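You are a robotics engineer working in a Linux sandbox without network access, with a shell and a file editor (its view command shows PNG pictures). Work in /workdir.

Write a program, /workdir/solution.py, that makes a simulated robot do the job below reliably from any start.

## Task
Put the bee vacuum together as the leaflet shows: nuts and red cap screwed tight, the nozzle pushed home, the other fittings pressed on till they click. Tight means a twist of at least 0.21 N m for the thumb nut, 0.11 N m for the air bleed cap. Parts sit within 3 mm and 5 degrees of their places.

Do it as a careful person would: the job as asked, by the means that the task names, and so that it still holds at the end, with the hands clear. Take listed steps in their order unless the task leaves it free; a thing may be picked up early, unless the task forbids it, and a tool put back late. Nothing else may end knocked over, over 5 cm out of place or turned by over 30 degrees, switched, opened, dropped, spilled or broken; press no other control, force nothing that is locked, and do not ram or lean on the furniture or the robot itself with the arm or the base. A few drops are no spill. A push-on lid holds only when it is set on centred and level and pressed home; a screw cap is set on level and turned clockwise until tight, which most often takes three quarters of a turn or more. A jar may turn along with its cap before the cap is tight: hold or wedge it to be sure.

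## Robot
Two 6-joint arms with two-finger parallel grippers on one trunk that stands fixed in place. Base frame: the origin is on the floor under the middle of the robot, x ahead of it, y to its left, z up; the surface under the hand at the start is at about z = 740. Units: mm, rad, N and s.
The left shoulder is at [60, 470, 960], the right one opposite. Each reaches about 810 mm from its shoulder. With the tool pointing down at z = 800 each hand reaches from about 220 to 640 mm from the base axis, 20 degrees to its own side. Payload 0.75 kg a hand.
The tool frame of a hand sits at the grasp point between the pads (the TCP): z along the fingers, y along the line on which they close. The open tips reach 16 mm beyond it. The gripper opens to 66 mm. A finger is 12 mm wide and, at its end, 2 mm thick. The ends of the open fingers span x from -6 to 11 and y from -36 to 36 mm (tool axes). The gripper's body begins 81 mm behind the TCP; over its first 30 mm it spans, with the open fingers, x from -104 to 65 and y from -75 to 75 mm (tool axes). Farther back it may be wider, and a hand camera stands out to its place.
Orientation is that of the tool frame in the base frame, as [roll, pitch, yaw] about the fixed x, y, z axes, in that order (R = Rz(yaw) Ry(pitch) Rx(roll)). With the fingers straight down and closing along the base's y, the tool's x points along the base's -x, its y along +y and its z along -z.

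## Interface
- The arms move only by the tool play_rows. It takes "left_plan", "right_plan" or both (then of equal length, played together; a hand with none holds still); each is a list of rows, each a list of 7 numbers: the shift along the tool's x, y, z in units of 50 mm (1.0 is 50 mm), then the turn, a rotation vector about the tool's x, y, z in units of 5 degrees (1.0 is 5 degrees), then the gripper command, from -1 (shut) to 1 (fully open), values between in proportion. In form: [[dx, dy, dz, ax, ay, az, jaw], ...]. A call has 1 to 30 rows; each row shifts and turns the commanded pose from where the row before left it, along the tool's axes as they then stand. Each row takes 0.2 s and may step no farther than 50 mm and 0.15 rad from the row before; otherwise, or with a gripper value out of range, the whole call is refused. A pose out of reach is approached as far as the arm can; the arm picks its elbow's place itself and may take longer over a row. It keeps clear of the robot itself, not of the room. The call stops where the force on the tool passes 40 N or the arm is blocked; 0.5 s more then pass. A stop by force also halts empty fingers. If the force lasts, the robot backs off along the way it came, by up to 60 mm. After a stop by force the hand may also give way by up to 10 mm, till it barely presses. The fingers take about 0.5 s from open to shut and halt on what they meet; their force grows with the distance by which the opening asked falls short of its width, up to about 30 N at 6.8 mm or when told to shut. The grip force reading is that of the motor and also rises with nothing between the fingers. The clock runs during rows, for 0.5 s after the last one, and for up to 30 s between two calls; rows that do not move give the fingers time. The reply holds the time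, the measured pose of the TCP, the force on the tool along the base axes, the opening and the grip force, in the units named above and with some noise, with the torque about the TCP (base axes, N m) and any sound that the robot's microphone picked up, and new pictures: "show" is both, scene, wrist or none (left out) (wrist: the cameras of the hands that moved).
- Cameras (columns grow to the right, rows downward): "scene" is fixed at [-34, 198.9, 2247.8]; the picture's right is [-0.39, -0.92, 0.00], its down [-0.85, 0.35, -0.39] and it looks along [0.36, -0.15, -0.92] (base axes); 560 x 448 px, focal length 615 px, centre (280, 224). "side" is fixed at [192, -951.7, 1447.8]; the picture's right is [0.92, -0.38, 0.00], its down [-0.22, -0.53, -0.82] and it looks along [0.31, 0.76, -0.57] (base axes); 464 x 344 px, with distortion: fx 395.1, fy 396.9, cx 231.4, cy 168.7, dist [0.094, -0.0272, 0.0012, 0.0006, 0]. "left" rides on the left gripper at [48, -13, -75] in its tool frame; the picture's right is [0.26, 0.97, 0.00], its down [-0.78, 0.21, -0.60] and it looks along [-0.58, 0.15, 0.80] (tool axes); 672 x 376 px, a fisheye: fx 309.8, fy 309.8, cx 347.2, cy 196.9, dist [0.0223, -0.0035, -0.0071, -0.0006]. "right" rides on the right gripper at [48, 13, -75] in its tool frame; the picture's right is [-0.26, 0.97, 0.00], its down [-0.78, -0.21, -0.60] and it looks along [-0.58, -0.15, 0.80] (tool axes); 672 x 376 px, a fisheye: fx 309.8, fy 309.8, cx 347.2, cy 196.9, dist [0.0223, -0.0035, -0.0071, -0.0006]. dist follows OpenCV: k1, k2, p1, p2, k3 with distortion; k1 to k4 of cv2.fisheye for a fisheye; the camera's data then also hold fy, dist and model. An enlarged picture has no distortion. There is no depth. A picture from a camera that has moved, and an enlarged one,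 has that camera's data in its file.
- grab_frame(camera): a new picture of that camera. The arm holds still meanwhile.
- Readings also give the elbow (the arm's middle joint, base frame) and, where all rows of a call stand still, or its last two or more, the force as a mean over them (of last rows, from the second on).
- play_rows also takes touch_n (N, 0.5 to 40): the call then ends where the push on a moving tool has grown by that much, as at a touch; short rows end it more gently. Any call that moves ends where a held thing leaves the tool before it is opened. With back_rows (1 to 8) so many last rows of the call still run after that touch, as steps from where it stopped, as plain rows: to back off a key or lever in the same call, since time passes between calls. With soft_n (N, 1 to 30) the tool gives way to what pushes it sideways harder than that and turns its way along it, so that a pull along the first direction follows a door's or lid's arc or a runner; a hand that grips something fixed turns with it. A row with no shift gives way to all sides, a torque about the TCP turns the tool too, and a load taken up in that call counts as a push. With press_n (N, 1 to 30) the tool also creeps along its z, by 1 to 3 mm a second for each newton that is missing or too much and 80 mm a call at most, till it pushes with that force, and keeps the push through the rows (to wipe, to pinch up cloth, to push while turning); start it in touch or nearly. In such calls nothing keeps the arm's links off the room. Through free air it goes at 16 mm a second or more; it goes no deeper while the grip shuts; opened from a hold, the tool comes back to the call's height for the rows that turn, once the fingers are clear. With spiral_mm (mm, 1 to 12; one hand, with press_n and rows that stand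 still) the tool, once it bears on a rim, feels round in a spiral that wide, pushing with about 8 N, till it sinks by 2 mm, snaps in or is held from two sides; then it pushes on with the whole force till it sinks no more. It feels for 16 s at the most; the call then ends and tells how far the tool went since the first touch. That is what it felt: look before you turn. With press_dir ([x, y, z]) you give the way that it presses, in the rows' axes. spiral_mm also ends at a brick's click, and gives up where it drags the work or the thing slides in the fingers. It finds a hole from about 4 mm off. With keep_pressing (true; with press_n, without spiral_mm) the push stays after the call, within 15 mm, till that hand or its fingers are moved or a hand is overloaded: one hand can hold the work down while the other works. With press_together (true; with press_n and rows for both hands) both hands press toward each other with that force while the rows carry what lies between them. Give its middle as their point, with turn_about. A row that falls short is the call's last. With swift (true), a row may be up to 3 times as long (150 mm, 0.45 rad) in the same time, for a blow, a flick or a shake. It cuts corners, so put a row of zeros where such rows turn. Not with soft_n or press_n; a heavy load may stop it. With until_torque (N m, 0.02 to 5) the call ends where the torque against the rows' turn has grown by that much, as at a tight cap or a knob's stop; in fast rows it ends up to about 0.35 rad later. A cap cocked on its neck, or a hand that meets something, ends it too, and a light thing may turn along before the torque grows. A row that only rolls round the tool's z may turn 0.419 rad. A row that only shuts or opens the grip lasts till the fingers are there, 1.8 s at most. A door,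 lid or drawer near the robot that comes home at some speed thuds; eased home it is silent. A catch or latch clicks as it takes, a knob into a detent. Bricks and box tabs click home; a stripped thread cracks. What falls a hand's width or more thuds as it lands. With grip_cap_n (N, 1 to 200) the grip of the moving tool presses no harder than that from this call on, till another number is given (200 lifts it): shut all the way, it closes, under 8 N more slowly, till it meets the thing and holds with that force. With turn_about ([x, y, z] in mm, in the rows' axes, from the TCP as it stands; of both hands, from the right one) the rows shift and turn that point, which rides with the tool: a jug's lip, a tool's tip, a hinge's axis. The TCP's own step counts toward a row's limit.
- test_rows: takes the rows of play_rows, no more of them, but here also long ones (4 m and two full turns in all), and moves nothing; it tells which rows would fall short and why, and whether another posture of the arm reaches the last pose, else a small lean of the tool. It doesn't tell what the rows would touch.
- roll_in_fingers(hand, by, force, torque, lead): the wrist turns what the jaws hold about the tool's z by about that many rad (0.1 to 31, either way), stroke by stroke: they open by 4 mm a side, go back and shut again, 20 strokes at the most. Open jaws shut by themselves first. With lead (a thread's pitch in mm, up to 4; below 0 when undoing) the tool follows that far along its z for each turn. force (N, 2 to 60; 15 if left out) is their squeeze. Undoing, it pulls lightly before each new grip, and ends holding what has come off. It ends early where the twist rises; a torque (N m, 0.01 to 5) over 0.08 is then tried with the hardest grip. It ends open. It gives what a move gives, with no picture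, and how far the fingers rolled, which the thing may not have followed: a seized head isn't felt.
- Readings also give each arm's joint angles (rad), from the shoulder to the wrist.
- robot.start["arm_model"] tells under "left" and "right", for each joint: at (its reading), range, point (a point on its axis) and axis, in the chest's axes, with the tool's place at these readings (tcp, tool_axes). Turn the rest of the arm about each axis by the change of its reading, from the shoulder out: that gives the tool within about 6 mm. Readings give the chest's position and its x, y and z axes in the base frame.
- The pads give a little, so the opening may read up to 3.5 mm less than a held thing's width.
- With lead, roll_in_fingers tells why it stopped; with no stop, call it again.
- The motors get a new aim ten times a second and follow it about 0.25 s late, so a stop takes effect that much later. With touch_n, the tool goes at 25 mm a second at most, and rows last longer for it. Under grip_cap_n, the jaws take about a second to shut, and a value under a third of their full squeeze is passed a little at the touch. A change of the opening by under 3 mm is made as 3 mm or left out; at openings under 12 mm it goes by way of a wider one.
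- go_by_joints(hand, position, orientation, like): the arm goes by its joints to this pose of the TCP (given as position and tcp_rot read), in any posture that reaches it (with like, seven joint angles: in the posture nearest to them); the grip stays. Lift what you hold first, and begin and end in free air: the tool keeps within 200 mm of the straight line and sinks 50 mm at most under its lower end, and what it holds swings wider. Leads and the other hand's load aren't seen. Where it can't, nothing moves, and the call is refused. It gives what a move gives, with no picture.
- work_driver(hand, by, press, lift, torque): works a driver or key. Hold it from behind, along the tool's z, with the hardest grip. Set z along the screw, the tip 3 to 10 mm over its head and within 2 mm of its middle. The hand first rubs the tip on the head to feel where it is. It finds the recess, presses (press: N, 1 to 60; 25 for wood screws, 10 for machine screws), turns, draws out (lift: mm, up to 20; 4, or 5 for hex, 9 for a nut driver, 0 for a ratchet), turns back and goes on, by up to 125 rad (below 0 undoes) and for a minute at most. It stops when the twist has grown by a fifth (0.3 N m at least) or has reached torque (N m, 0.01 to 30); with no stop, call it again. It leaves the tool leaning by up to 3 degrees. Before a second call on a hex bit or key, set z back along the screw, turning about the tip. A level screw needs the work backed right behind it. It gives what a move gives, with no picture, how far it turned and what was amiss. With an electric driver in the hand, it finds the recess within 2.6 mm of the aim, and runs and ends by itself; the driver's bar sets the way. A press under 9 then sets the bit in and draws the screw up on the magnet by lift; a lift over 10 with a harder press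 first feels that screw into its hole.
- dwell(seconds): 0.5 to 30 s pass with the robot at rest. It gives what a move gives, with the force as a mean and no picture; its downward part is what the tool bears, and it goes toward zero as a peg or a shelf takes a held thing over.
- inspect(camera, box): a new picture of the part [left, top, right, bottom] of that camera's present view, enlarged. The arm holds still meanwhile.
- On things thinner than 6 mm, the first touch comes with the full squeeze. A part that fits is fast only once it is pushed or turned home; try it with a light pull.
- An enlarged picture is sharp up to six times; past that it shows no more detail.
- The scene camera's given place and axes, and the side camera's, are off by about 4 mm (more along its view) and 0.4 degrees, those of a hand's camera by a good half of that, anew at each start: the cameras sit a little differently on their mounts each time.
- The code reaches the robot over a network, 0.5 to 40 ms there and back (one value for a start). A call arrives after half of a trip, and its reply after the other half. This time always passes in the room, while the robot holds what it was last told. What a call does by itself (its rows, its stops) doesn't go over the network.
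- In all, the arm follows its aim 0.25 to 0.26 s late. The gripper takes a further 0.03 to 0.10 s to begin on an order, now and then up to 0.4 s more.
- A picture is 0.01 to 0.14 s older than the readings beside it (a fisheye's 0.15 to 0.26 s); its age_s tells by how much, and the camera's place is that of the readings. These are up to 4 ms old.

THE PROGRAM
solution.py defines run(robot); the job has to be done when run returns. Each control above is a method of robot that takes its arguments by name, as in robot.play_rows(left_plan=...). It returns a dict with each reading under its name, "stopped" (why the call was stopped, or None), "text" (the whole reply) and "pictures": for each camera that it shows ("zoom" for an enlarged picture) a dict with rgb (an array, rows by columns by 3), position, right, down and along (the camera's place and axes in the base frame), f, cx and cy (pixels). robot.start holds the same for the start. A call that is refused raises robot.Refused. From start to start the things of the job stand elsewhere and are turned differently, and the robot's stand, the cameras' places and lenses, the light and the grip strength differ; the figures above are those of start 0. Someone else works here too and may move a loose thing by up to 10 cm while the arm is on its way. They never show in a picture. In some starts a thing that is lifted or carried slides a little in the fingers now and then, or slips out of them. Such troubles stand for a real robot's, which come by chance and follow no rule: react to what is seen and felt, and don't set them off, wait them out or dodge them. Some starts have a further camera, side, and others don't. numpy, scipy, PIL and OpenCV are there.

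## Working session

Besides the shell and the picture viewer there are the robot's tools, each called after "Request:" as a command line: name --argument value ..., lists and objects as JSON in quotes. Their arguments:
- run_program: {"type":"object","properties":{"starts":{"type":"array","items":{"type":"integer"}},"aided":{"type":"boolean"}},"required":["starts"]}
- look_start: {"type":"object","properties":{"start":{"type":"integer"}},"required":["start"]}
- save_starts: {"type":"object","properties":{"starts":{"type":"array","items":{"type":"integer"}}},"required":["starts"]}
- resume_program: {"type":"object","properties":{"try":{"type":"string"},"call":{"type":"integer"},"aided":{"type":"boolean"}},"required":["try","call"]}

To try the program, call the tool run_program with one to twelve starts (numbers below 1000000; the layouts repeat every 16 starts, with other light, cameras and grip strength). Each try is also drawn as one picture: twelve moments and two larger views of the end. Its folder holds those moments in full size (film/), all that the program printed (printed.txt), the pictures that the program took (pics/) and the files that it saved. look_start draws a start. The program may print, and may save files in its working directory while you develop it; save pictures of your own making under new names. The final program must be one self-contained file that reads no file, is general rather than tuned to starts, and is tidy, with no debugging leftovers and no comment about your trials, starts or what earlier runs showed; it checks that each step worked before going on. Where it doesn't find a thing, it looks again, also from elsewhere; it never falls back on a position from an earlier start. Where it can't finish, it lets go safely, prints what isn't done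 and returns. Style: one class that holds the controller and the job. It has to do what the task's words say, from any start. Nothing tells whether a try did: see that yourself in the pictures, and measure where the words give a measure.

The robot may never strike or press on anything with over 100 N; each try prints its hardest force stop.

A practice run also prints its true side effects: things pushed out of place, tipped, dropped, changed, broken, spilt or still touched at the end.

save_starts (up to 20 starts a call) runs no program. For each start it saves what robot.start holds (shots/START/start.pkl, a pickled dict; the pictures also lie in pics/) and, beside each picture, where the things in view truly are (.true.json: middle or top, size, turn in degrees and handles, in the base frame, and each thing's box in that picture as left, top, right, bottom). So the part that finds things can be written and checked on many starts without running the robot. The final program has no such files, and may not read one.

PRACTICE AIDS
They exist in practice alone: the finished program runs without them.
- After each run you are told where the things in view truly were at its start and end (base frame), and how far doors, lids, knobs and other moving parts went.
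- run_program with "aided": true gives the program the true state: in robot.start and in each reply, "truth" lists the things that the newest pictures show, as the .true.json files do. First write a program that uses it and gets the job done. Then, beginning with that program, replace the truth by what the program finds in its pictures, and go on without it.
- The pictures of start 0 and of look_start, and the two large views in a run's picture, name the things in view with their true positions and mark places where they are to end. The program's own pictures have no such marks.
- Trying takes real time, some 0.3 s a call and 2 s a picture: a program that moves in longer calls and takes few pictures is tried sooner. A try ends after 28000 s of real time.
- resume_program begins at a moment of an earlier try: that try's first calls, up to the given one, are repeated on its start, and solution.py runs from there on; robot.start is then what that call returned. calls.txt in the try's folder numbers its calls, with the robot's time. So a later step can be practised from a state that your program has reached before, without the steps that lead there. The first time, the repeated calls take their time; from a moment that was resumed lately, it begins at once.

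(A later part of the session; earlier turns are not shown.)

```bash
cd /workdir; cat src/e_parts.py src/e_survey.py src/d_space.py
```

```text
# ---------------------------------------------------------------- what is known of each part

STROKE = 5.5  # of the wrist when it turns a nut
WRIST_FRICTION = 0.08  # N m
SEATING_TWIST = 0.12  # N m, at which a part counts as run down
TWIST_MARGIN = 0.06  # N m
GENTLE = 7.0  # N, the most that a part is pushed with before it has entered its seat
TRIES = 6  # of each step
PATIENCE = 3600  # s, after which a step is not tried again
LEAST_MERIT = 4.5
SURE_SHARE = 0.72
GOOD_SHARE = 0.5  # of a model's edges must be found in a picture
PINCH = at(3, 0, 10)  # the point between the pads at which things are taken
ANY_TILT = (0, 12, 24, 34, 44, 56, 68, 90, 136)  # the last two take things that have toppled
FEELING_ROUND = ((0, 0), (0, 0), (1.3, 0), (-1.3, 0), (0, 1.3), (0, -1.3), (2.6, 0), (-2.6, 0), (0, 2.6), (0, -2.6))


def part(pinch, width, seat, entry, force, tilts=(0, 12, 24), round=True, wall=0.0, wide=False, lift=0.0, hover=0.0,
         thumb=None, tight=0.0):
    """pinch, width: the height at which it is taken, and its width there; wall: its radius, if it is taken by the wall;
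    seat: its place on the can; entry: how far before that it first meets the rest; lift: from how far it has to come;
    hover: how far above the seat the fingers run out of room; force: what presses it home; tilts: of the hand that fits it;
    wide: it hides the can from the hand that holds it; tight: the twist asked for, if it is screwed on;
    thumb: where, and how far open, the fingertips can press it till it clicks, if it does."""
    return Record(pinch=pinch, width=width, seat=seat, entry=entry, force=force, tilts=tilts, round=round, wall=wall,
                  wide=wide, lift=lift or entry + 22, hover=hover, thumb=thumb, tight=tight)


SITE = at(372, 126, TABLE, -53 * DEG)  # where the left hand reaches all threads from above, and the right one the inlet
PLATE_TOP = at(z=129)
NOZZLE_SEAT = ELBOW_TUBE @ at(z=50, yaw=np.pi / 2)
STEEP = (0, 12, 24, 34)
PARTS = {
    'can': part(108, 22, ORIGIN, 0, 0, round=False),
    'board': part(0, 0, ORIGIN, 0, 0, round=False),
    'leaflet': part(0, 0, ORIGIN, 0, 0, round=False),
    'tin': part(0, 0, ORIGIN, 0, 0),
    'cage': part(93, 2, at(z=6), 14, 4, wall=49, wide=True, lift=140),
    'cage top': part(17, 30, at(z=100), 6, 26, thumb=((0, 0, 9), 44)),
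    'ring': part(9, 8, at(z=115), 6, 3, wall=79.5, wide=True, hover=7),
    'plate': part(16, 28, at(z=123), 14, 8, STEEP, round=False, wide=True),
    'nut': part(11, 27.4, PLATE_TOP, 9, 3, (0,), tight=0.21),
    'cap': part(11, 28.6, PLATE_TOP @ BLEED_NECK, 12, 3, (0,), tight=0.11),
    'filter': part(16.5, 39, PLATE_TOP @ MOTOR_SEAT, 9, 12),
    'motor': part(50, 54, PLATE_TOP @ MOTOR_SEAT, 20, 30, STEEP, thumb=((0, 0, 75), 14)),
    'battery': part(38, 30, PLATE_TOP @ BATTERY_BAY, 13, 28, STEEP, round=False, thumb=((0, 0, 49), 14)),
    'muffler': part(14, 45, PLATE_TOP @ MOTOR_SEAT @ at(z=65), 12, 28, STEEP, thumb=((0, 0, 26), 14)),
    'elbow': part(33, 28, PLATE_TOP, 20, 28, (32, 40, 48, 56), round=False, wide=True, thumb=((0, -5, 62), 14)),
    'nozzle': part(33, 34, PLATE_TOP @ NOZZLE_SEAT, 25, 2, (0, 7, 14, 21)),
}
FIXTURES = ('board', 'leaflet', 'tin')
ON_SIDE, UPSIDE_DOWN = rot(y=-90 * DEG), rot(y=180 * DEG)
TOPPLED = {**dict.fromkeys(('cage', 'filter', 'nozzle'), [ON_SIDE]), 'battery': [ON_SIDE, rot(x=90 * DEG), UPSIDE_DOWN],
           **dict.fromkeys(('nut', 'cap', 'motor', 'muffler'), [ON_SIDE, UPSIDE_DOWN])}
LUG_GRASPS = [lug @ pose(down(heading * DEG, tilt * DEG), (3, 0, 110)) @ inv(PINCH)
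              for lug in LUGS for heading, tilt in ((0, 0), (180, 0), (180, 25), (180, 50))]
TUBE_GRASPS = [pose(rot(y=roll * DEG) @ down(side * np.pi / 2, side * pitch * DEG), (0, -25, 55)) @ inv(PINCH) @ at(z=-2)
               for roll in (0, -25, 25, -75, 75, -99, 99) for pitch in (15, 0, -15, -30, -45, -60) for side in (1, -1)]


def grasps(hand, kind, tilts):
    """Tool poses, in a part's axes, that take it with the fingers leaning by one of the tilts, each with its awkwardness.

    Without tilts: all that will do for shifting it, also those that are askew or short of its middle."""
    spec, result = PARTS[kind], []
    if kind == 'elbow' and not tilts:
        return [(grasp, 0) for grasp in TUBE_GRASPS]
    ways = product(tilts, [0], [0]) if tilts else product(ANY_TILT, (0, -15, 15) if kind == 'battery' else [0], (0, 7, 13))
    for tilt, askew, short in ways:
        lean = tilt * DEG
        if (short and (not 40 < tilt < 80 or spec.width < 30 or kind == 'nozzle')) or (tilt > 80 and kind not in TOPPLED):
            continue
        if kind == 'elbow':  # by its upright leg, with the hand over the tube, it can be pressed on in one go
            poses = [pose(down(-np.pi / 2, -lean), (0, -1, spec.pinch))]
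        elif kind == 'nozzle':
            poses = [pose(CRADLE[:3, :3].T @ down(0, lean), (0, 0, spec.pinch))]
        else:
            height = spec.pinch - 6 + 6 * abs(np.cos(lean)) + 5.5 * np.sin(lean)
            point = (-short, -SIDE[hand] * spec.wall, height if tilt < 100 else SHAPES[kind].high[2] - height)
            headings = [0] if spec.round else (0, 90) if kind == 'battery' else range(0, 360, 15)
            poses = [at(yaw=(heading + askew) * DEG) @ pose(down(0, lean), point) for heading in headings]
        pinch = at(0.5, 0, 10) if spec.tight and not tilt else PINCH
        result += [(T @ inv(pinch), tilt + 6 * abs(askew) + 5 * short) for T in poses]
    return result


def alike(kind, T):
    """The poses in which a part looks and fits as at pose T."""
    turns = {'nozzle': (0, -12, 12, -24, 24), 'battery': (0, 180)}.get(kind, range(0, 360, 15 if PARTS[kind].round else 360))
    return [T @ at(yaw=turn * DEG) for turn in turns]


def toppled(thing):
    return thing.kind in TOPPLED and thing.kind != 'nozzle' and lean_of(thing.T) > 1


def sits(kind, seat, T, short=np.inf):
    """Whether a part at pose T is in its seat, or ready to be pressed home. short: by how much the hand fell short of that."""
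    spec, off = PARTS[kind], inv(seat) @ T
    return (norm(off[:2, 3]) < 3 and min(abs(off[2, 3]), short) < (6 if spec.thumb else 2)
            and lean_of(off) < (8 if spec.thumb else 4) * DEG and (spec.round or abs(np.sin(yaw_of(off))) < 0.1))


def width_for(kind, grasp):
    return 46 if kind == 'battery' and abs(grasp[1, 1]) > 0.7 else PARTS[kind].width


def opening_for(kind, grasp):
    return min(66, width_for(kind, grasp) + (12 if kind in ('elbow', 'nozzle') else 22))


# ---------------------------------------------------------------- finding things anywhere on the table

# Red over green and blue over green, then the least and the most brightness: logarithms, against the table's wood.
GREEN, RED, ORANGE = (-0.27, 0.0, -1.2, 0.1), (0.33, -0.01, -0.8, 0.3), (0.24, -0.19, -0.6, 0.4)
YELLOW, BLUE = (-0.01, -0.27, -0.8, 0.5), (-0.3, 0.45, -0.8, 0.3)
PALE, DARK = (-0.07, 0.14, -0.35, 0.8), (-0.07, 0.15, -1.6, -0.25)
COLOURS = {'leaflet': PALE, 'can': GREEN, 'plate': PALE, 'ring': RED, 'tin': PALE, 'cage top': YELLOW, 'cage': YELLOW,
           'nozzle': BLUE, 'elbow': PALE, 'motor': DARK, 'muffler': BLUE, 'battery': ORANGE, 'filter': PALE, 'cap': RED,
           'nut': YELLOW}
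MID_TABLE = np.array([(320, -300), (620, 300)])
FARTHEST = 850  # from a shoulder


def project(view, points):
    return pixels(view, apply(inv(view.camera), points))


def on_level(view, uv, z):
    """The points at height z that these pixels show."""
    rays = np.c_[(np.reshape(uv, (-1, 2)) - view.centre) / view.f, np.ones(np.size(uv) // 2)] @ view.camera[:3, :3].T
    return view.camera[:3, 3] + rays * (z - view.camera[2, 3]) / np.minimum(rays[:, 2:], -0.05)


def pixels_over(view, extent, z):
    """The pixels that show a level rectangle, given by its least and its greatest x and y."""
    height, width = view.image.shape[:2]
    v, u = np.mgrid[2:height:4, 2:width:4]
    xy = on_level(view, np.c_[u.ravel(), v.ravel()], z)[:, :2]
    inside = np.all((xy > extent[0]) & (xy < extent[1]), axis=1).reshape(u.shape)
    return cv2.resize(inside.astype(np.uint8), (width, height), interpolation=cv2.INTER_NEAREST).astype(bool)


def pixels_beside(view, things):
    """The pixels that none of these things covers."""
    mask = np.zeros(view.image.shape[:2], np.uint8)
    for thing in things:
        points = apply(thing.T, SHAPES[thing.kind].points)
        if thing.kind == 'leaflet':
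            points = np.r_[points, points * (1, 1, 0) + (0, 0, TABLE)]
        if apply(inv(view.camera), points)[:, 2].min() > 30 and thing.kind != 'board':
            cv2.fillConvexPoly(mask, cv2.convexHull(project(view, points).astype(np.int32)), 1)
    return cv2.dilate(mask, np.ones((7, 7))) == 0


def stitch(whole, tiles, scale):
    """Joins enlarged pictures into one, each brought to the brightness of the whole picture."""
    size = scale * np.array(whole['rgb'].shape[1::-1])
    coarse = cv2.resize(np.asarray(whole['rgb']), tuple(size)).astype(np.float32)
    rgb = coarse.copy()
    for tile in tiles:
        k = scale * whole['f'] / tile['f']
        shift = scale * np.array([whole['cx'], whole['cy']]) - 0.5 - k * (np.array([tile['cx'], tile['cy']]) - 0.5)
        fine = cv2.warpAffine(np.float32(tile['rgb']), np.c_[k * np.eye(2), shift], tuple(size), borderValue=(-1e6,) * 3)
        inside = fine[..., 0] >= 0
        rgb[inside] = fine[inside] * np.median((coarse[inside][::17] + 1) / (fine[inside][::17] + 1), axis=0)
    return dict(whole, rgb=np.clip(rgb, 0, 255).astype(np.uint8), **{key: scale * whole[key] for key in ('f', 'cx', 'cy')})


def tones_of(view, wood):
    """Hue and brightness of each pixel against those of the wood, which most of the given pixels show."""
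    red, green, blue = np.moveaxis(view.image - np.median(view.image[wood][::7], axis=0), 2, 0)
    return red - green, blue - green, (red + green + blue) / 3


def coloured(tones, colour):
    """How well each pixel has this colour, from 0 to 1."""
    red, blue, darkest, brightest = colour
    along = (tones[0] * red + tones[1] * blue) / (red ** 2 + blue ** 2)
    aside = abs(tones[1] * red - tones[0] * blue) / (red ** 2 + blue ** 2)
    return np.clip(2 * (along - 0.6 * aside - 0.2), 0, 1) * ((along < 2.4) & (tones[2] > darkest) & (tones[2] < brightest))


def unlike_wood(tones):
    return np.clip(12 * (np.hypot(tones[0], tones[1]) - 0.05), 0, 1)


def table_extent(view, tones):
    """The least and the greatest x and y of the table top, as far as the view shows it."""
    wood = (np.hypot(tones[0], tones[1]) < 0.07 + np.clip(tones[2], 0, 0.04)) & (abs(tones[2]) < 0.4)
    wood = cv2.medianBlur(wood.astype(np.uint8), 11)
    for operation, size in ((cv2.MORPH_OPEN, 5), (cv2.MORPH_CLOSE, 25), (cv2.MORPH_OPEN, 45)):
        wood = cv2.morphologyEx(wood, operation, np.ones((size, size)))
    _, labels, sizes, _ = cv2.connectedComponentsWithStats(wood)
    uv = np.argwhere(labels == 1 + sizes[1:, cv2.CC_STAT_AREA].argmax())[::5, ::-1]
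    return np.percentile(on_level(view, uv, TABLE)[:, :2], (0.3, 99.7), axis=0)


def filling(shape):
    """Points spread through a shape's bodies."""
    points = np.random.default_rng(0).uniform(shape.low, shape.high, (3000, 3))
    return points[distance_to(shape, points) < 0][:150]


def resting(kind, turn):
    """The pose of a thing that lies on the table, turned like this."""
    return pose(turn, (0, 0, -(SHAPES[kind].points @ turn[2]).min()))


def rests(kind, toppled=False):
    """The poses in which a thing is left on the table, and if asked for, those in which it may end after a fall."""
    if kind == 'elbow':
        turns = rot(x=37 * DEG), rot(x=18 * DEG), rot(y=99 * DEG), rot(y=-99 * DEG)
        return [resting(kind, turn) for turn in turns] + [at(z=PEG[2, 3] + 1) @ LEAN_ON_PEG]
    return [CRADLE if kind == 'nozzle' else ORIGIN] + [resting(kind, turn) for turn in TOPPLED.get(kind, ()) if toppled]


def still_there(view, kind, T, blockers):
    shape = SHAPES[kind]
    near, _ = search(view, shape, T, around(T, 10, 1.5), blockers)
    return fit(view, shape, near, (5, 5, 0.5, 0.02, 0.02, 0.05), blockers, (5, 3, 2.5)).share > 0.62


def fits_at(view, kind, poses, x, y, blockers, count=3):
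    """The likeliest fits of a thing whose middle is about at x and y and which rests in one of these poses."""
    shape, options = SHAPES[kind], []
    radius, scale = disc_of(shape, poses[0])[2], norm((x, y, TABLE) - view.camera[:3, 3]) / view.f
    pitch = max(2.5 * scale, radius / 22, 0.8)
    for rest in poses:
        level = abs(rest[2, 2]) > 0.99 and PARTS[kind].round
        within, yaws = (8 + 0.7 * radius, (0,)) if level else (8 + 0.25 * radius, span(12 * DEG, 1.5 * pitch / radius))
        starts = [at(x, y, TABLE, yaw * DEG) @ at(*-apply(rest, filling(shape)).mean(0)[:2]) @ rest
                  for yaw in range(0, 360, 360 if level else 24)]
        options += sorted((search(view, shape, T, around(T, within, pitch, (0,), yaws), blockers, pitch / scale) for T in starts),
                          key=SECOND)[-4:]
    lean, reach = 0.1 if kind == 'elbow' else 0.02 if kind == 'leaflet' else 0.003, max(7, 2 * pitch / scale)
    return [fit(view, shape, T, (9, 9, 0.5, lean, lean, 0.2), blockers, (reach, 5, 3, 2.5))
            for T, _ in sorted(options, key=SECOND, reverse=True)[:count]]


def blobs(view, colour, kind, rest, table):
    """Places on the table where an outlined patch of colour has about the size of such a thing, the clearest first."""
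    height = TABLE + apply(rest, filling(SHAPES[kind]))[:, 2].mean()
    allowed = pixels_over(view, table, height)
    if not allowed.any():
        return
    middle = on_level(view, np.argwhere(allowed)[:, ::-1].mean(0), TABLE)[0]
    half = int(disc_of(SHAPES[kind], rest)[2] * view.f / norm(middle - view.camera[:3, 3])) + 2
    colour, wide = (colour * allowed).astype(np.float32), int(1.2 * half)
    ridges = ridge_maps(view, 0)
    outlined = np.min([cv2.blur(m, (wide + 1,) * 2) for m in ridges[::2] + ridges[1::2]], axis=0)
    clarity = cv2.blur(colour, (2 * half + 1,) * 2) - cv2.blur(colour, (4 * half + 1,) * 2)
    clarity *= cv2.resize(outlined, clarity.shape[::-1]) + 0.001
    least = 0.03 * clarity.max() + 1e-6
    for _ in range(8):
        v, u = np.unravel_index(clarity.argmax(), clarity.shape)
        if clarity[v, u] <= least:
            return
        clarity[max(v - half, 0):v + half + 1, max(u - half, 0):u + half + 1] = 0
        top, left = max(v - wide, 0), max(u - wide, 0)
        moments = cv2.moments(colour[top:v + wide + 1, left:u + wide + 1])
        yield on_level(view, (left + moments['m10'] / moments['m00'], top + moments['m01'] / moments['m00']), height)[0, :2]


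def spot(view, colour, kind, poses, table, blockers, least):
    """The best fit of a thing, resting in one of these poses, among the patches of its colour; or None."""
    body, best = filling(SHAPES[kind]), None
    for x, y in blobs(view, colour, kind, poses[0], table):
        if kind not in FIXTURES and min(norm((x, y) - shoulder(hand)[:2]) for hand in HANDS) > FARTHEST:
            continue
        for found in fits_at(view, kind, poses, x, y, blockers):
            uv = project(view, apply(found.T, body))
            uv = uv[in_picture(view, uv)].astype(int)
            found.colour = colour[uv[:, 1], uv[:, 0]].sum() / len(body)
            found.quality = found.share + 0.4 * found.colour
            if found.colour > 0.2 and found.share > least and (best is None or found.quality > best.quality):
                best = found
        if best and best.quality > 1.15:
            break
    return best


# ---------------------------------------------------------------- room for the hand

HAND_BODY = np.array(
    [(x, y, z) for x in (-35, 0, 35) for y in (-75, -38, 0, 38, 75) for z in (-81, -111)]
    + [(x, y, z) for x, z in ((-60, -105), (-100, -100), (-110, -140)) for y in (-25, 25)]
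    + [(x, y, z) for x in (42, 65) for y in (-24, 0, 24) for z in (-68, -90)]
    + [(40 * np.cos(a), 40 * np.sin(a), z) for a in np.arange(6) * 60 * DEG for z in (-160, -215)], float)


def distance_to(shape, points):
    """Distance of each point from the shape's bodies, negative inside."""
    result = np.full(len(points), 1e3)
    for outer, inner, z0, z1, frame in shape.tubes:
        x, y, z = apply(frame, points).T
        r = np.hypot(x, y)
        aside = np.maximum(r - outer, inner - r if inner else -1e3)
        along = np.maximum(z0 - z, z - z1)
        result = np.minimum(result, np.where((aside > 0) & (along > 0), np.hypot(aside, along), np.maximum(aside, along)))
    for normals, limits in shape.solids:
        result = np.minimum(result, (points @ normals.T - limits).max(1))
    return result


def clearance(points, obstacles):
    """Distance of each point from the nearest of the obstacles, as far as it is under about 40 mm."""
    result = np.full(len(points), 40.0)
    for shape, T in obstacles:
        local = apply(inv(T), points)
        near = np.all((local > shape.low - 40) & (local < shape.high + 40), axis=1)
        if near.any():
            result[near] = np.minimum(result[near], distance_to(shape, local[near]))
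    return result


def disc_of(shape, T):
    """Middle and radius of a disc on the table that covers the shape."""
    (x, y), radius = cv2.minEnclosingCircle(apply(T, shape.points)[:, :2].astype(np.float32))
    return x, y, radius


def hull_of(points):
    return cv2.convexHull(np.float32(points)[:, :2].copy())


def outside(hull, points):
    """How far outside a polygon on the table each of the points lies."""
    return np.array([-cv2.pointPolygonTest(hull, (float(p[0]), float(p[1])), True) for p in points])


def on_table(thing):
    return not thing.built and apply(thing.T, SHAPES[thing.kind].points)[:, 2].min() < TABLE + 15


def off_trunk(points):
    """How far the points stay from the robot's own beam and shoulders."""
    x, y, z = points.T
    beside = np.hypot(x - 60, abs(y) - 470)
    return min(np.maximum(np.minimum(x - 152, beside - 120), z - 885).min(), np.maximum(beside - 80, z - 1020).min())


def hand_room(hand, T, opening, obstacles):
    """How much room the hand has at this pose, in mm; under 0 it touches something or is out of reach."""
    q = joints(hand, T)
    if room_in_joints(q) < 0.02:
        return -100.0
    fingers = apply(T, [p for back in (0, 8, 18, 30, 45, 65) for p in finger_corners(opening, back)])
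    body = apply(T, HAND_BODY)
    room = clearance(np.r_[fingers, body], obstacles)
    return min(3 * room[:len(fingers)].min(), room[len(fingers):].min(), body[:, 2].min() - TABLE,
               5 * (fingers[:, 2].min() - TABLE), 10 + 200 * room_in_joints(q), off_trunk(np.r_[fingers, body]),
               2 * (FULL_REACH - norm(apply(T, (0, 0, -WRIST_TO_TCP)) - shoulder(hand))))


def free_of(shape, grasp, opening):
    """How far the tool has to go back from a grasp until its tips are clear of the shape."""
    tips = [(x, y, 16) for x in (-2, 9) for y in np.linspace(-opening / 2, opening / 2, 15)]
    return 8 + max((back for back in range(0, 60, 2) if distance_to(shape, apply(grasp @ at(z=-back), tips)).min() < 2), default=10)


def strain(hand, T):
    """How far the wrist is twisted from its easy posture."""
    q = joints(hand, T)
    return abs(q[3]) + 0.5 * abs(q[5]) + 3 * max(0.0, 0.6 - q[4]) + 5 * max(0.0, 0.75 - q[2])


def between(A, B, share):
    return A @ step(share * gap(A, B))


def eased(length, pace):
    """Shares of a way of this length, row by row, with a gentle start and end."""
    count = max(1, int(np.ceil(1.4 * length / pace + min(2.0, length / 5))))
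    t = np.arange(1, count + 1) / count
    return t - 0.4 * np.sin(2 * np.pi * t) / (2 * np.pi) if count > 2 else t


def in_rows(hand, q, aims):
    """These joint angles, with as many put between them as the limits of a row ask for."""
    result = []
    for aim in aims:
        way = gap(forward(hand, q), forward(hand, aim))
        count = int(max(norm(way[:3]) / 45, norm(way[3:]) / 0.135, abs(aim - q).max() / 0.17)) + 1
        result += [q + (aim - q) * k / count for k in range(1, count + 1)]
        q = aim
    return result


def climb(hand, T, height):
    """Joint angles that lead from pose T up to a height, drawing the hand in where the arm would be stretched."""
    path, rise = [joints(hand, T)], height - T[2, 3]
    for share in eased(abs(rise), 35) if abs(rise) > 1 else []:
        P = raised(T, share * rise)
        wrist = P[:3, 3] - WRIST_TO_TCP * P[:3, 2] - shoulder(hand)
        reach = max(EASY_REACH, norm(T[:3, 3] - WRIST_TO_TCP * T[:3, 2] - shoulder(hand)) - 0.1 * abs(share * rise))
        excess = max(0.0, 1 - np.sqrt(max(reach ** 2 - wrist[2] ** 2, 1e4)) / norm(wrist[:2]))
        path.append(joints(hand, at(*(-excess * wrist[:2])) @ P))
    return [np.clip(q, JOINT_LOW, JOINT_HIGH) for q in path]
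```

```bash
cd /workdir; cat src/f_control.py
```

```text
class BeeVacuumJob:
    """The controller of both arms and the steps of the leaflet."""

    def __init__(self, robot):
        self.robot = robot
        self.reading = robot.start
        self.parts = [Record(kind=kind, T=None, seat=ORIGIN, built=kind == 'can', fast=False, lost=True, sought=False)
                      for kind in (*COLOURS, 'nut', 'nut', 'board')]
        self.table = None
        self.troubles = []
        self.clicks = 0
        self.popped = False
        self.scene_shift = np.zeros(3)
        self.arms = {}
        for hand in HANDS:
            mount = inv(self.read(hand)) @ camera_pose(robot.start['pictures'][hand])
            self.arms[hand] = Record(offset=np.zeros(6), bias=np.zeros(6), lag=np.zeros(6), aim=self.read(hand),
                                     goal=joints(hand, self.read(hand)), opening=66.0, held=None, grasp=None,
                                     source=None, mount=mount)

    @property
    def things(self):
        """The parts and fixtures that have been found."""
        return [thing for thing in self.parts if thing.T is not None]

    def thing(self, kind):
        return next(thing for thing in self.parts if thing.kind == kind)

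    # ------------------------------------------------------------ moving

    def call(self, control, **arguments):
        """Calls one of the robot's controls and notes what was heard meanwhile."""
        reply = getattr(self.robot, control)(**arguments)
        for sound in re.findall(r'\b(snap|click|pop)\b', reply['text']):
            self.clicks, self.popped = self.clicks + (sound != 'pop'), sound == 'pop'
        return reply

    def read(self, hand):
        rotation = Rotation.from_euler('xyz', self.reading[hand + '_tcp_rot']).as_matrix()
        return pose(rotation, self.reading[hand + '_position'])

    def angles(self, hand):
        return joints(hand, self.read(hand)) + self.arms[hand].offset

    def tool(self, hand):
        return forward(hand, self.angles(hand))

    def force(self, hand):
        return np.array(self.reading.get(hand + '_mean force', self.reading[hand + '_ft_force']), float)

    def width(self, hand):
        return self.reading[hand + '_width']

    def anchor(self, hand):
        """Makes the robot aim so that the arm stays as it is. Rows go on from that aim, so it has to be known exactly."""
        arm, before = self.arms[hand], self.reading
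        arm.goal, arm.lag = joints(hand, self.read(hand)), np.zeros(6)
        arm.aim = forward(hand, np.clip(arm.goal + play(hand, arm.goal)[0] + arm.bias, JOINT_LOW, JOINT_HIGH))
        try:
            reply = self.call('go_by_joints', hand=hand, position=arm.aim[:3, 3].tolist(), like=list(before[hand + '_joint angles']),
                              orientation=Rotation.from_matrix(arm.aim[:3, :3]).as_euler('xyz').tolist())
            self.reading = {**reply, 'stopped': before.get('stopped'), 'text': before.get('text', '')}
        except self.robot.Refused:
            arm.aim = self.read(hand)

    def follow(self, hand, path, push=None):
        """Runs through true joint angles, a row each, aiming ahead by the joints' sag and play and by what a push takes."""
        arm, aims = self.arms[hand], []
        for q in path:
            goal = np.clip(q - arm.offset, JOINT_LOW, JOINT_HIGH)
            middle, half = play(hand, goal)
            extra = np.zeros(6) if push is None else GIVE * (levers(hand, q) @ push)
            arm.lag = np.clip(arm.lag + (6 * (goal - arm.goal) + 2 * extra) / half, -1, 1)
            arm.goal = goal
            aims.append(np.clip(goal + middle + half * arm.lag + arm.bias + extra, JOINT_LOW, JOINT_HIGH))
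        shortfalls = 0
        while aims:
            aims = in_rows(hand, joints(hand, arm.aim), aims)
            rows = []
            for q in aims[:30]:
                way, arm.aim = gap(arm.aim, forward(hand, q)), forward(hand, q)
                rows.append([*(way[:3] / 50), *(way[3:] / (5 * DEG)), arm.opening / 33 - 1])
            self.play_rows(hand, rows)
            if self.reading['stopped']:
                raise RuntimeError(f"the {hand} arm was stopped: {self.reading['stopped']}")
            short = re.search(r'out of reach.*?row (\d+)', self.reading['text'])
            aims = aims[int(short[1]) + 2 * shortfalls if short else 30:]
            if short:
                goal, shortfalls = arm.goal, shortfalls + 1
                self.anchor(hand)
                if shortfalls > 4:
                    raise RuntimeError(f'the {hand} arm does not reach that far')
                arm.goal = goal

    def play_rows(self, hand, rows, **options):
        arm = self.arms[hand]
        self.reading = self.call('play_rows', **{hand + '_plan': np.array(rows, float).tolist()}, **options)
        if self.reading['stopped']:
            self.anchor(hand)
        if arm.held:
            arm.held.T = self.tool(hand) @ inv(arm.grasp)

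    def goal(self, hand):
        return forward(hand, self.arms[hand].goal + self.arms[hand].offset)

    def straight(self, hand, A, B, pace):
        way = gap(A, B)
        return [joints(hand, between(A, B, share)) for share in eased(max(norm(way[:3]), 250 * norm(way[3:])), pace)]

    def glide(self, hand, T, pace=25):
        """Moves the tool along a straight line, by pace mm a row."""
        path = self.straight(hand, self.goal(hand), T, pace)
        self.follow(hand, path + path[-1:] * 3)

    def settle(self, hand, T, within=0.6, along=1.2, point=(3, 0, 10), axes=np.eye(3)):
        """Corrects the aim in free air until a point of the tool is where pose T has it; returns what is left.

        The limits hold across and along the last of the axes. The wrist joints stick and slip,
        so the last millimetres are left to the waist, the elbow and the shoulder."""
        arm = self.arms[hand]
        wanted = joints(hand, T) - arm.offset
        for attempt in range(11):
            q, tool = self.angles(hand), self.tool(hand)
            miss, askew = (apply(T, point) - apply(tool, point)) @ axes, norm(gap(tool, T)[3:])
            slack = 1 + 0.08 * attempt
            if attempt == 10 or (norm(miss[:2]) < within * slack and abs(miss[2]) < along * slack and askew < 1.2 * DEG):
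                break
            change = joints(hand, T) - q
            if norm(miss) < 4 and askew < 0.9 * DEG:
                used = [0, 1, 2] if abs(miss[2]) > 0.8 * along else [0, 2]
                weights = np.array([1, 1, 0.15])
                change = np.zeros(6)
                change[used] = np.linalg.lstsq((levers(hand, q)[used] @ axes * weights).T, miss * weights, rcond=None)[0]
                change[abs(change) < 0.04 * DEG] = 0
            if attempt > 1 and np.any(abs(arm.goal + change - wanted) > MOST_CORRECTION) and norm(gap(self.goal(hand), tool)[:3]) > 12:
                arm.bias = np.zeros(6)
                self.anchor(hand)
                raise RuntimeError(f'the {hand} hand is held up by something')
            self.follow(hand, [arm.goal + arm.offset + change])
        arm.bias, arm.goal = np.clip(arm.bias + arm.goal - wanted, -2.5 * DEG, 2.5 * DEG), wanted
        return norm(miss[:2])

    def press(self, hand, T, force, direction=(0, 0, -1), entry=100.0, keep=False):
        """Goes along a line towards pose T and on until it pushes with this force, or a click is heard.

        It stays gentle until it is nearer to T than entry. Returns how far it is short of T."""
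        direction, push, aside = np.array(direction, float), 0.0, np.zeros(3)
        rest, clicks = -self.force(hand) @ direction, self.clicks
        depth = (apply(self.tool(hand), PINCH[:3, 3]) - apply(T, PINCH[:3, 3])) @ direction
        for _ in range(40):
            lead = 2.0 if push else max(2.0, -0.3 * depth)
            try:
                self.follow(hand, [joints(hand, pose(None, aside + direction * (depth + lead)) @ T)] * 2, direction * push)
            except RuntimeError:
                if 'force' not in self.reading['stopped']:
                    raise
                return (apply(T, PINCH[:3, 3]) - apply(self.tool(hand), PINCH[:3, 3])) @ direction
            miss = apply(T, PINCH[:3, 3]) - apply(self.tool(hand), PINCH[:3, 3])
            before, depth = depth, -miss @ direction
            felt = -self.force(hand) @ direction - rest
            self.trace(hand, T, depth, push, felt)
            limit = force if -depth < entry - 2.5 else min(force, GENTLE)
            if depth > 7 or self.clicks > clicks or (depth - before < 0.7 and (felt > limit or push > 1.5 * limit)):
                break
            if depth - before < 0.7:
                push += np.clip(0.8 * (limit - felt), 2, 8)
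            elif not push:
                aside += 0.6 * (miss + depth * direction)
        if not keep:
            self.follow(hand, [joints(hand, pose(None, aside + direction * depth) @ T)] * 2)
        return -depth

    def haul(self, hand, path):
        """Drags a load along a path, pulling harder where the arm stays behind, and slackens at the end."""
        ahead = np.zeros(6)
        pieces = [path[first:first + 6] for first in range(0, len(path), 6)] + [path[-1:]] * 4
        for piece in pieces:
            self.follow(hand, [q + ahead for q in piece + piece[-1:]])
            behind = piece[-1] - self.angles(hand)
            ahead = np.clip(ahead + 0.8 * behind * (1, 0.5, 1, 0.5, 0.5, 1), -7 * DEG, 7 * DEG)
            way = gap(self.tool(hand), forward(hand, path[-1]))
            if norm(way[:3]) < 4 and norm(way[3:]) < 2 * DEG:
                break
        self.follow(hand, [self.angles(hand)] * 3)

    def roll(self, hand, angle, pace=0.4, **options):
        """Turns the wrist's last joint alone, by pace rad a row. Tells whether it was stopped."""
        arm, count = self.arms[hand], int(abs(angle) / pace) + 1
        rows = [[0.0] * 5 + [turn / (5 * DEG), arm.opening / 33 - 1] for turn in [angle / count] * count + [0.0] * 2]
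        arm.aim, arm.goal = arm.aim @ at(yaw=angle), arm.goal + (0, 0, 0, 0, 0, angle)
        self.play_rows(hand, rows, **options)
        return bool(self.reading['stopped'])

    def trace(self, *details):
        pass

    def grip(self, hand, opening, **options):
        """Opens or shuts the fingers; the arm keeps its aim."""
        self.arms[hand].opening = opening
        self.play_rows(hand, [[0.0] * 6 + [opening / 33 - 1]] * 3, **options)

    def obstacles(self, *without):
        held = [arm.held for arm in self.arms.values()]
        return [(SHAPES[thing.kind], thing.T) for thing in self.things
                if not any(thing is other for other in (*held, *without))]

    def path_room(self, hand, path):
        arm, obstacles = self.arms[hand], self.obstacles()
        points = np.r_[HAND_BODY, [p for back in (0, 25, 50) for p in finger_corners(arm.opening, back)]]
        if arm.held:
            points = np.r_[points, apply(inv(arm.grasp), SHAPES[arm.held.kind].points[::3])]
        swept = np.vstack([apply(forward(hand, np.clip(q, JOINT_LOW, JOINT_HIGH)), points) for q in path])
        return min(clearance(swept, obstacles).min(), swept[:, 2].min() - TABLE + 5, off_trunk(swept) + 10)

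    def travel(self, hand, T):
        """Goes up as far as is needed, across by the joints, and down to T."""
        start, routes = self.goal(hand), []
        for height in np.arange(min(max(start[2, 3], T[2, 3]), 1150), 1160, 20):
            up, down_ = climb(hand, start, height), climb(hand, T, height)[::-1]
            a, b = up[-1], down_[0]
            length = max(1.2 * norm(forward(hand, b)[:3, 3] - forward(hand, a)[:3, 3]), 300 * abs(b - a).max())
            across = [a + share * (b - a) for share in np.linspace(0, 1, 3 + int(length / 20))]
            route = up + [a + share * (b - a) for share in eased(length, 42)] + down_
            routes.append((min(self.path_room(hand, up[3:] + across + down_[:-3]), 22), -height, route))
            if routes[-1][0] == 22:
                break
        path = max(routes, key=lambda route: route[:2])[2]
        self.follow(hand, path + path[-1:] * 3)

    def park(self, hand):
        """Takes the arm out of the other one's way and out of the scene camera's view of the table."""
        T = pose(down(1.2 * SIDE[hand]), (170, 740 * SIDE[hand], 1080))
        if norm(self.tool(hand)[:3, 3] - T[:3, 3]) > 40:
            self.travel(hand, T)

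    def take_turn(self, hand):
        """Moves the other arm aside unless it is there already."""
        other = OTHER[hand]
        if self.tool(other)[1, 3] * SIDE[other] < 400:
            self.travel(other, pose(down(), (330, 480 * SIDE[other], 1020)))

    # ------------------------------------------------------------ looking

    def hand_picture(self, hand, box):
        picture = self.call('inspect', camera=hand, box=[int(v) for v in box])['pictures']['zoom']
        view = make_view(picture, self.tool(hand) @ self.arms[hand].mount)
        view.read, view.tool = joints(hand, self.read(hand)), self.tool(hand)
        view.fingers = (finger_model(self.width(hand)), view.tool)
        return view

    def look(self, hand, points, margin=10):
        """An enlarged picture from the hand of the region that holds these points."""
        lens = self.robot.start['pictures'][hand]
        local = apply(inv(self.tool(hand) @ self.arms[hand].mount), points)
        aside = np.hypot(local[:, 0], local[:, 1]) + 1e-9
        uv = lens['f'] * np.minimum(np.arctan2(aside, local[:, 2]), 0.85)[:, None] * local[:, :2] / aside[:, None]
        uv += (lens['cx'], lens['cy'])
        pad = lens['f'] * margin / np.linalg.norm(local, axis=1).mean()
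        middle, half = (uv.max(0) + uv.min(0)) / 2, np.maximum((uv.max(0) - uv.min(0)) / 2 + pad, 50)
        size = np.array(lens['rgb'].shape[1::-1])
        low, high = np.clip(middle - half, (110, 0), size - (170, 60)), np.clip(middle + half, (170, 60), size - (90, 0))
        return self.hand_picture(hand, [*low, *high])

    def blockers(self, view, thing):
        """What may stand between the hand's camera and a thing."""
        return [(SHAPES[other.kind], other.T) for other in self.things
                if other is not thing and norm(other.T[:3, 3] - thing.T[:3, 3]) < 260] + [view.fingers]

    def find_in(self, view, thing, within, yaw=0.0, doubt=(20, 20, 3, 0.01, 0.01, 0.2), heights=(-4, 0, 4)):
        """Finds a thing within so many mm of where it is thought to be."""
        shape, blockers, T = SHAPES[thing.kind], self.blockers(view, thing), thing.T
        scale = norm(view.camera[:3, 3] - apply(T, (shape.low + shape.high) / 2)) / view.f
        pitch, turn = max(4 * scale, within / 14), 1.5 / norm(shape.high[:2])
        for reach, pitch, lifts, yaws in ((within, pitch, heights, span(yaw, pitch * turn)),
                                          (pitch + 1, pitch / 2.5, span(3, 1.5), span(min(yaw, pitch * turn), pitch * turn / 2))):
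            T, _ = search(view, shape, T, around(T, reach, pitch, lifts, yaws), blockers, pitch / scale)
        return best_fit(view, shape, T, doubt, blockers)

    def points_of(self, thing):
        return apply(thing.T, SHAPES[thing.kind].points)

    def look_at(self, hand, thing, within=12, yaw=None, lean=0.008):
        """Looks at a thing that stands still and notes its pose, and as thing.seen how it appeared. Tells whether it was seen."""
        lying = lean_of(thing.T) > 0.2
        yaw = (0.0 if PARTS[thing.kind].round and not lying else within / 100) if yaw is None else yaw
        lean = 0.1 if thing.kind == 'elbow' and not thing.built else lean
        doubt = (within / 2, within / 2, min(3, within / 2), lean, lean, max(yaw / 2, 0.01))
        thing.seen = thing.T
        view = self.look(hand, self.points_of(thing), within + 4)
        found = self.find_in(view, thing, within, yaw, doubt)
        if found.share < SURE_SHARE:
            wider = self.find_in(view, thing, within + 22, yaw and yaw + 0.25, np.add(doubt, (8, 8, 1, 0, 0, yaw and 0.1)))
            found = wider if wider.share > found.share + 0.05 else found
        if found.share < GOOD_SHARE or found.count < 25:
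            return False
        self.move_thing(thing, found.T if lean > 0.05 else pose(self.turned_to(thing.T, found.T)[:3, :3], found.T[:3, 3]))
        thing.seen = found.T
        return True

    def turned_to(self, T, like):
        """Pose T, turned about the vertical so that it comes nearest to the pose like."""
        return pose(rot(z=yaw_of(pose(like[:3, :3] @ T[:3, :3].T))) @ T[:3, :3], T[:3, 3])

    def move_thing(self, thing, T):
        """Notes a new pose; what is built into the can goes along with it."""
        thing.T = T
        if thing.built and thing.kind in ('can', 'plate'):
            for other in self.things:
                if other.built:
                    other.T = T @ inv(thing.seat) @ other.seat

    def build_in(self, thing, seat):
        thing.built, thing.seat, thing.T = True, seat, self.thing('can').T @ seat

    # ------------------------------------------------------------ calibration

    def find_mount(self, hand):
        """Learns from the open fingertips where the hand's camera truly sits."""
        arm = self.arms[hand]
        view = self.hand_picture(hand, [187, 36, 507, 356])
        shape, moves = view.fingers[0], span(9, 1)
        T, _ = search(view, shape, view.tool, view.tool @ shifts(moves, moves, moves))
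        found = fit(view, shape, T, (5, 5, 5, 0.004, 0.004, 0.004), prior=view.tool)
        if found.share < GOOD_SHARE:
            return False
        arm.mount = inv(found.T) @ view.camera
        return True

    def viewpoint(self, hand, thing, turn, tilt, distance):
        """A pose from which the hand sees the whole thing, as near to the wished one as the arm can take."""
        target = apply(thing.T, (0, 0, SHAPES[thing.kind].high[2] * 0.7))
        azimuth = np.arctan2(*(target - shoulder(hand))[1::-1])
        for attempt in range(8):
            R = down(azimuth + turn * 0.85 ** attempt, tilt + 0.1 * attempt)
            T = pose(R, target - R @ (48 - 0.35 * distance, 0, 0.94 * distance - 75))
            if T[2, 3] > TABLE + 90 and hand_room(hand, T, 66, self.obstacles()) > 35:
                return T
            distance += 12
        return None

    def calibrate(self):
        """Finds each joint's reading error from pictures of the large parts, taken in various postures."""
        marks = [self.thing(kind) for kind in ('can', 'plate', 'ring')]
        first, sightings = [mark.T for mark in marks], []
        for hand in HANDS:
            self.take_turn(hand)
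            near = min(marks[1:], key=lambda mark: norm(mark.T[:3, 3] - shoulder(hand)))
            mounted, seen = False, 0
            for mark, turn, tilt in ((near, 0, 0), (near, 1.2, 0.15), (near, -1.2, 0.15), (marks[0], 0, 0.3),
                                     (marks[0], 0.7, 0.5), (marks[0], -0.7, 0.5), (near, 0.3, 0.6)):
                T = self.viewpoint(hand, mark, turn, tilt, 250)
                if T is None:
                    continue
                with suppress(RuntimeError):
                    self.travel(hand, T)
                mounted = mounted or self.find_mount(hand)
                within = (60, 35, 25)[min(seen, 2)]
                view = self.look(hand, self.points_of(mark), within)
                found = self.find_in(view, mark, within, 0 if mark.kind == 'ring' else 0.1,
                                     (30, 30, 30, 0.15, 0.15, 0.15), span(within / 2, 12))
                found = fit(view, SHAPES[mark.kind], found.T, (30, 30, 30, 0.15, 0.15, 0.15), [view.fingers])
                if mounted and found.share > GOOD_SHARE:
                    seen += 1
                    sightings.append(Record(hand=hand, read=view.read, seen=inv(view.camera) @ found.T,
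                                            mark=[m.kind for m in marks].index(mark.kind), information=found.information))
                    self.solve_offsets(marks, first, sightings)
            if seen < 3:
                raise RuntimeError(f"the {hand} hand's camera could not be calibrated")
        self.scene_shift = np.mean([mark.T[:3, 3] - T[:3, 3] for mark, T in zip(marks, first)], axis=0)
        for thing in self.things:
            if not any(thing is mark for mark in marks):
                thing.T = pose(None, self.scene_shift) @ thing.T
        self.table += self.scene_shift[:2]

    def solve_offsets(self, marks, first, sightings):
        usual = np.tile([2, 0.4, 0.6, 4, 1.5, 3], 2) * DEG
        floor = np.diag(np.array([0.4, 0.4, 0.6, 0.003, 0.003, 0.003]) ** 2)
        weights = [np.linalg.cholesky(np.linalg.inv(np.linalg.inv(s.information + 1e-3 * np.eye(6)) + floor)).T
                   for s in sightings]

        def misfit(x):
            result = [x[:12] / usual, x[12:] / np.tile([10, 10, 0.05], len(marks))]
            for s, weight in zip(sightings, weights):
                offset = x[:12].reshape(2, 6)[HANDS.index(s.hand)]
                dx, dy, yaw = x[12:].reshape(-1, 3)[s.mark]
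                seen = forward(s.hand, s.read + offset) @ self.arms[s.hand].mount @ s.seen
                place = at(dx, dy) @ first[s.mark] @ at(yaw=yaw)
                result.append(weight @ gap(seen, self.turned_to(place, seen) if marks[s.mark].kind == 'ring' else place))
            return np.concatenate(result)

        x = least_squares(misfit, np.zeros(12 + 3 * len(marks)), x_scale='jac').x
        solution = least_squares(misfit, x, loss='cauchy', f_scale=2.5, x_scale='jac')
        for hand, offset in zip(HANDS, solution.x[:12].reshape(2, 6)):
            self.arms[hand].offset = offset
        for mark, T, (dx, dy, yaw) in zip(marks, first, solution.x[12:].reshape(-1, 3)):
            mark.T = at(dx, dy) @ T @ at(yaw=yaw)
        return solution.fun
```

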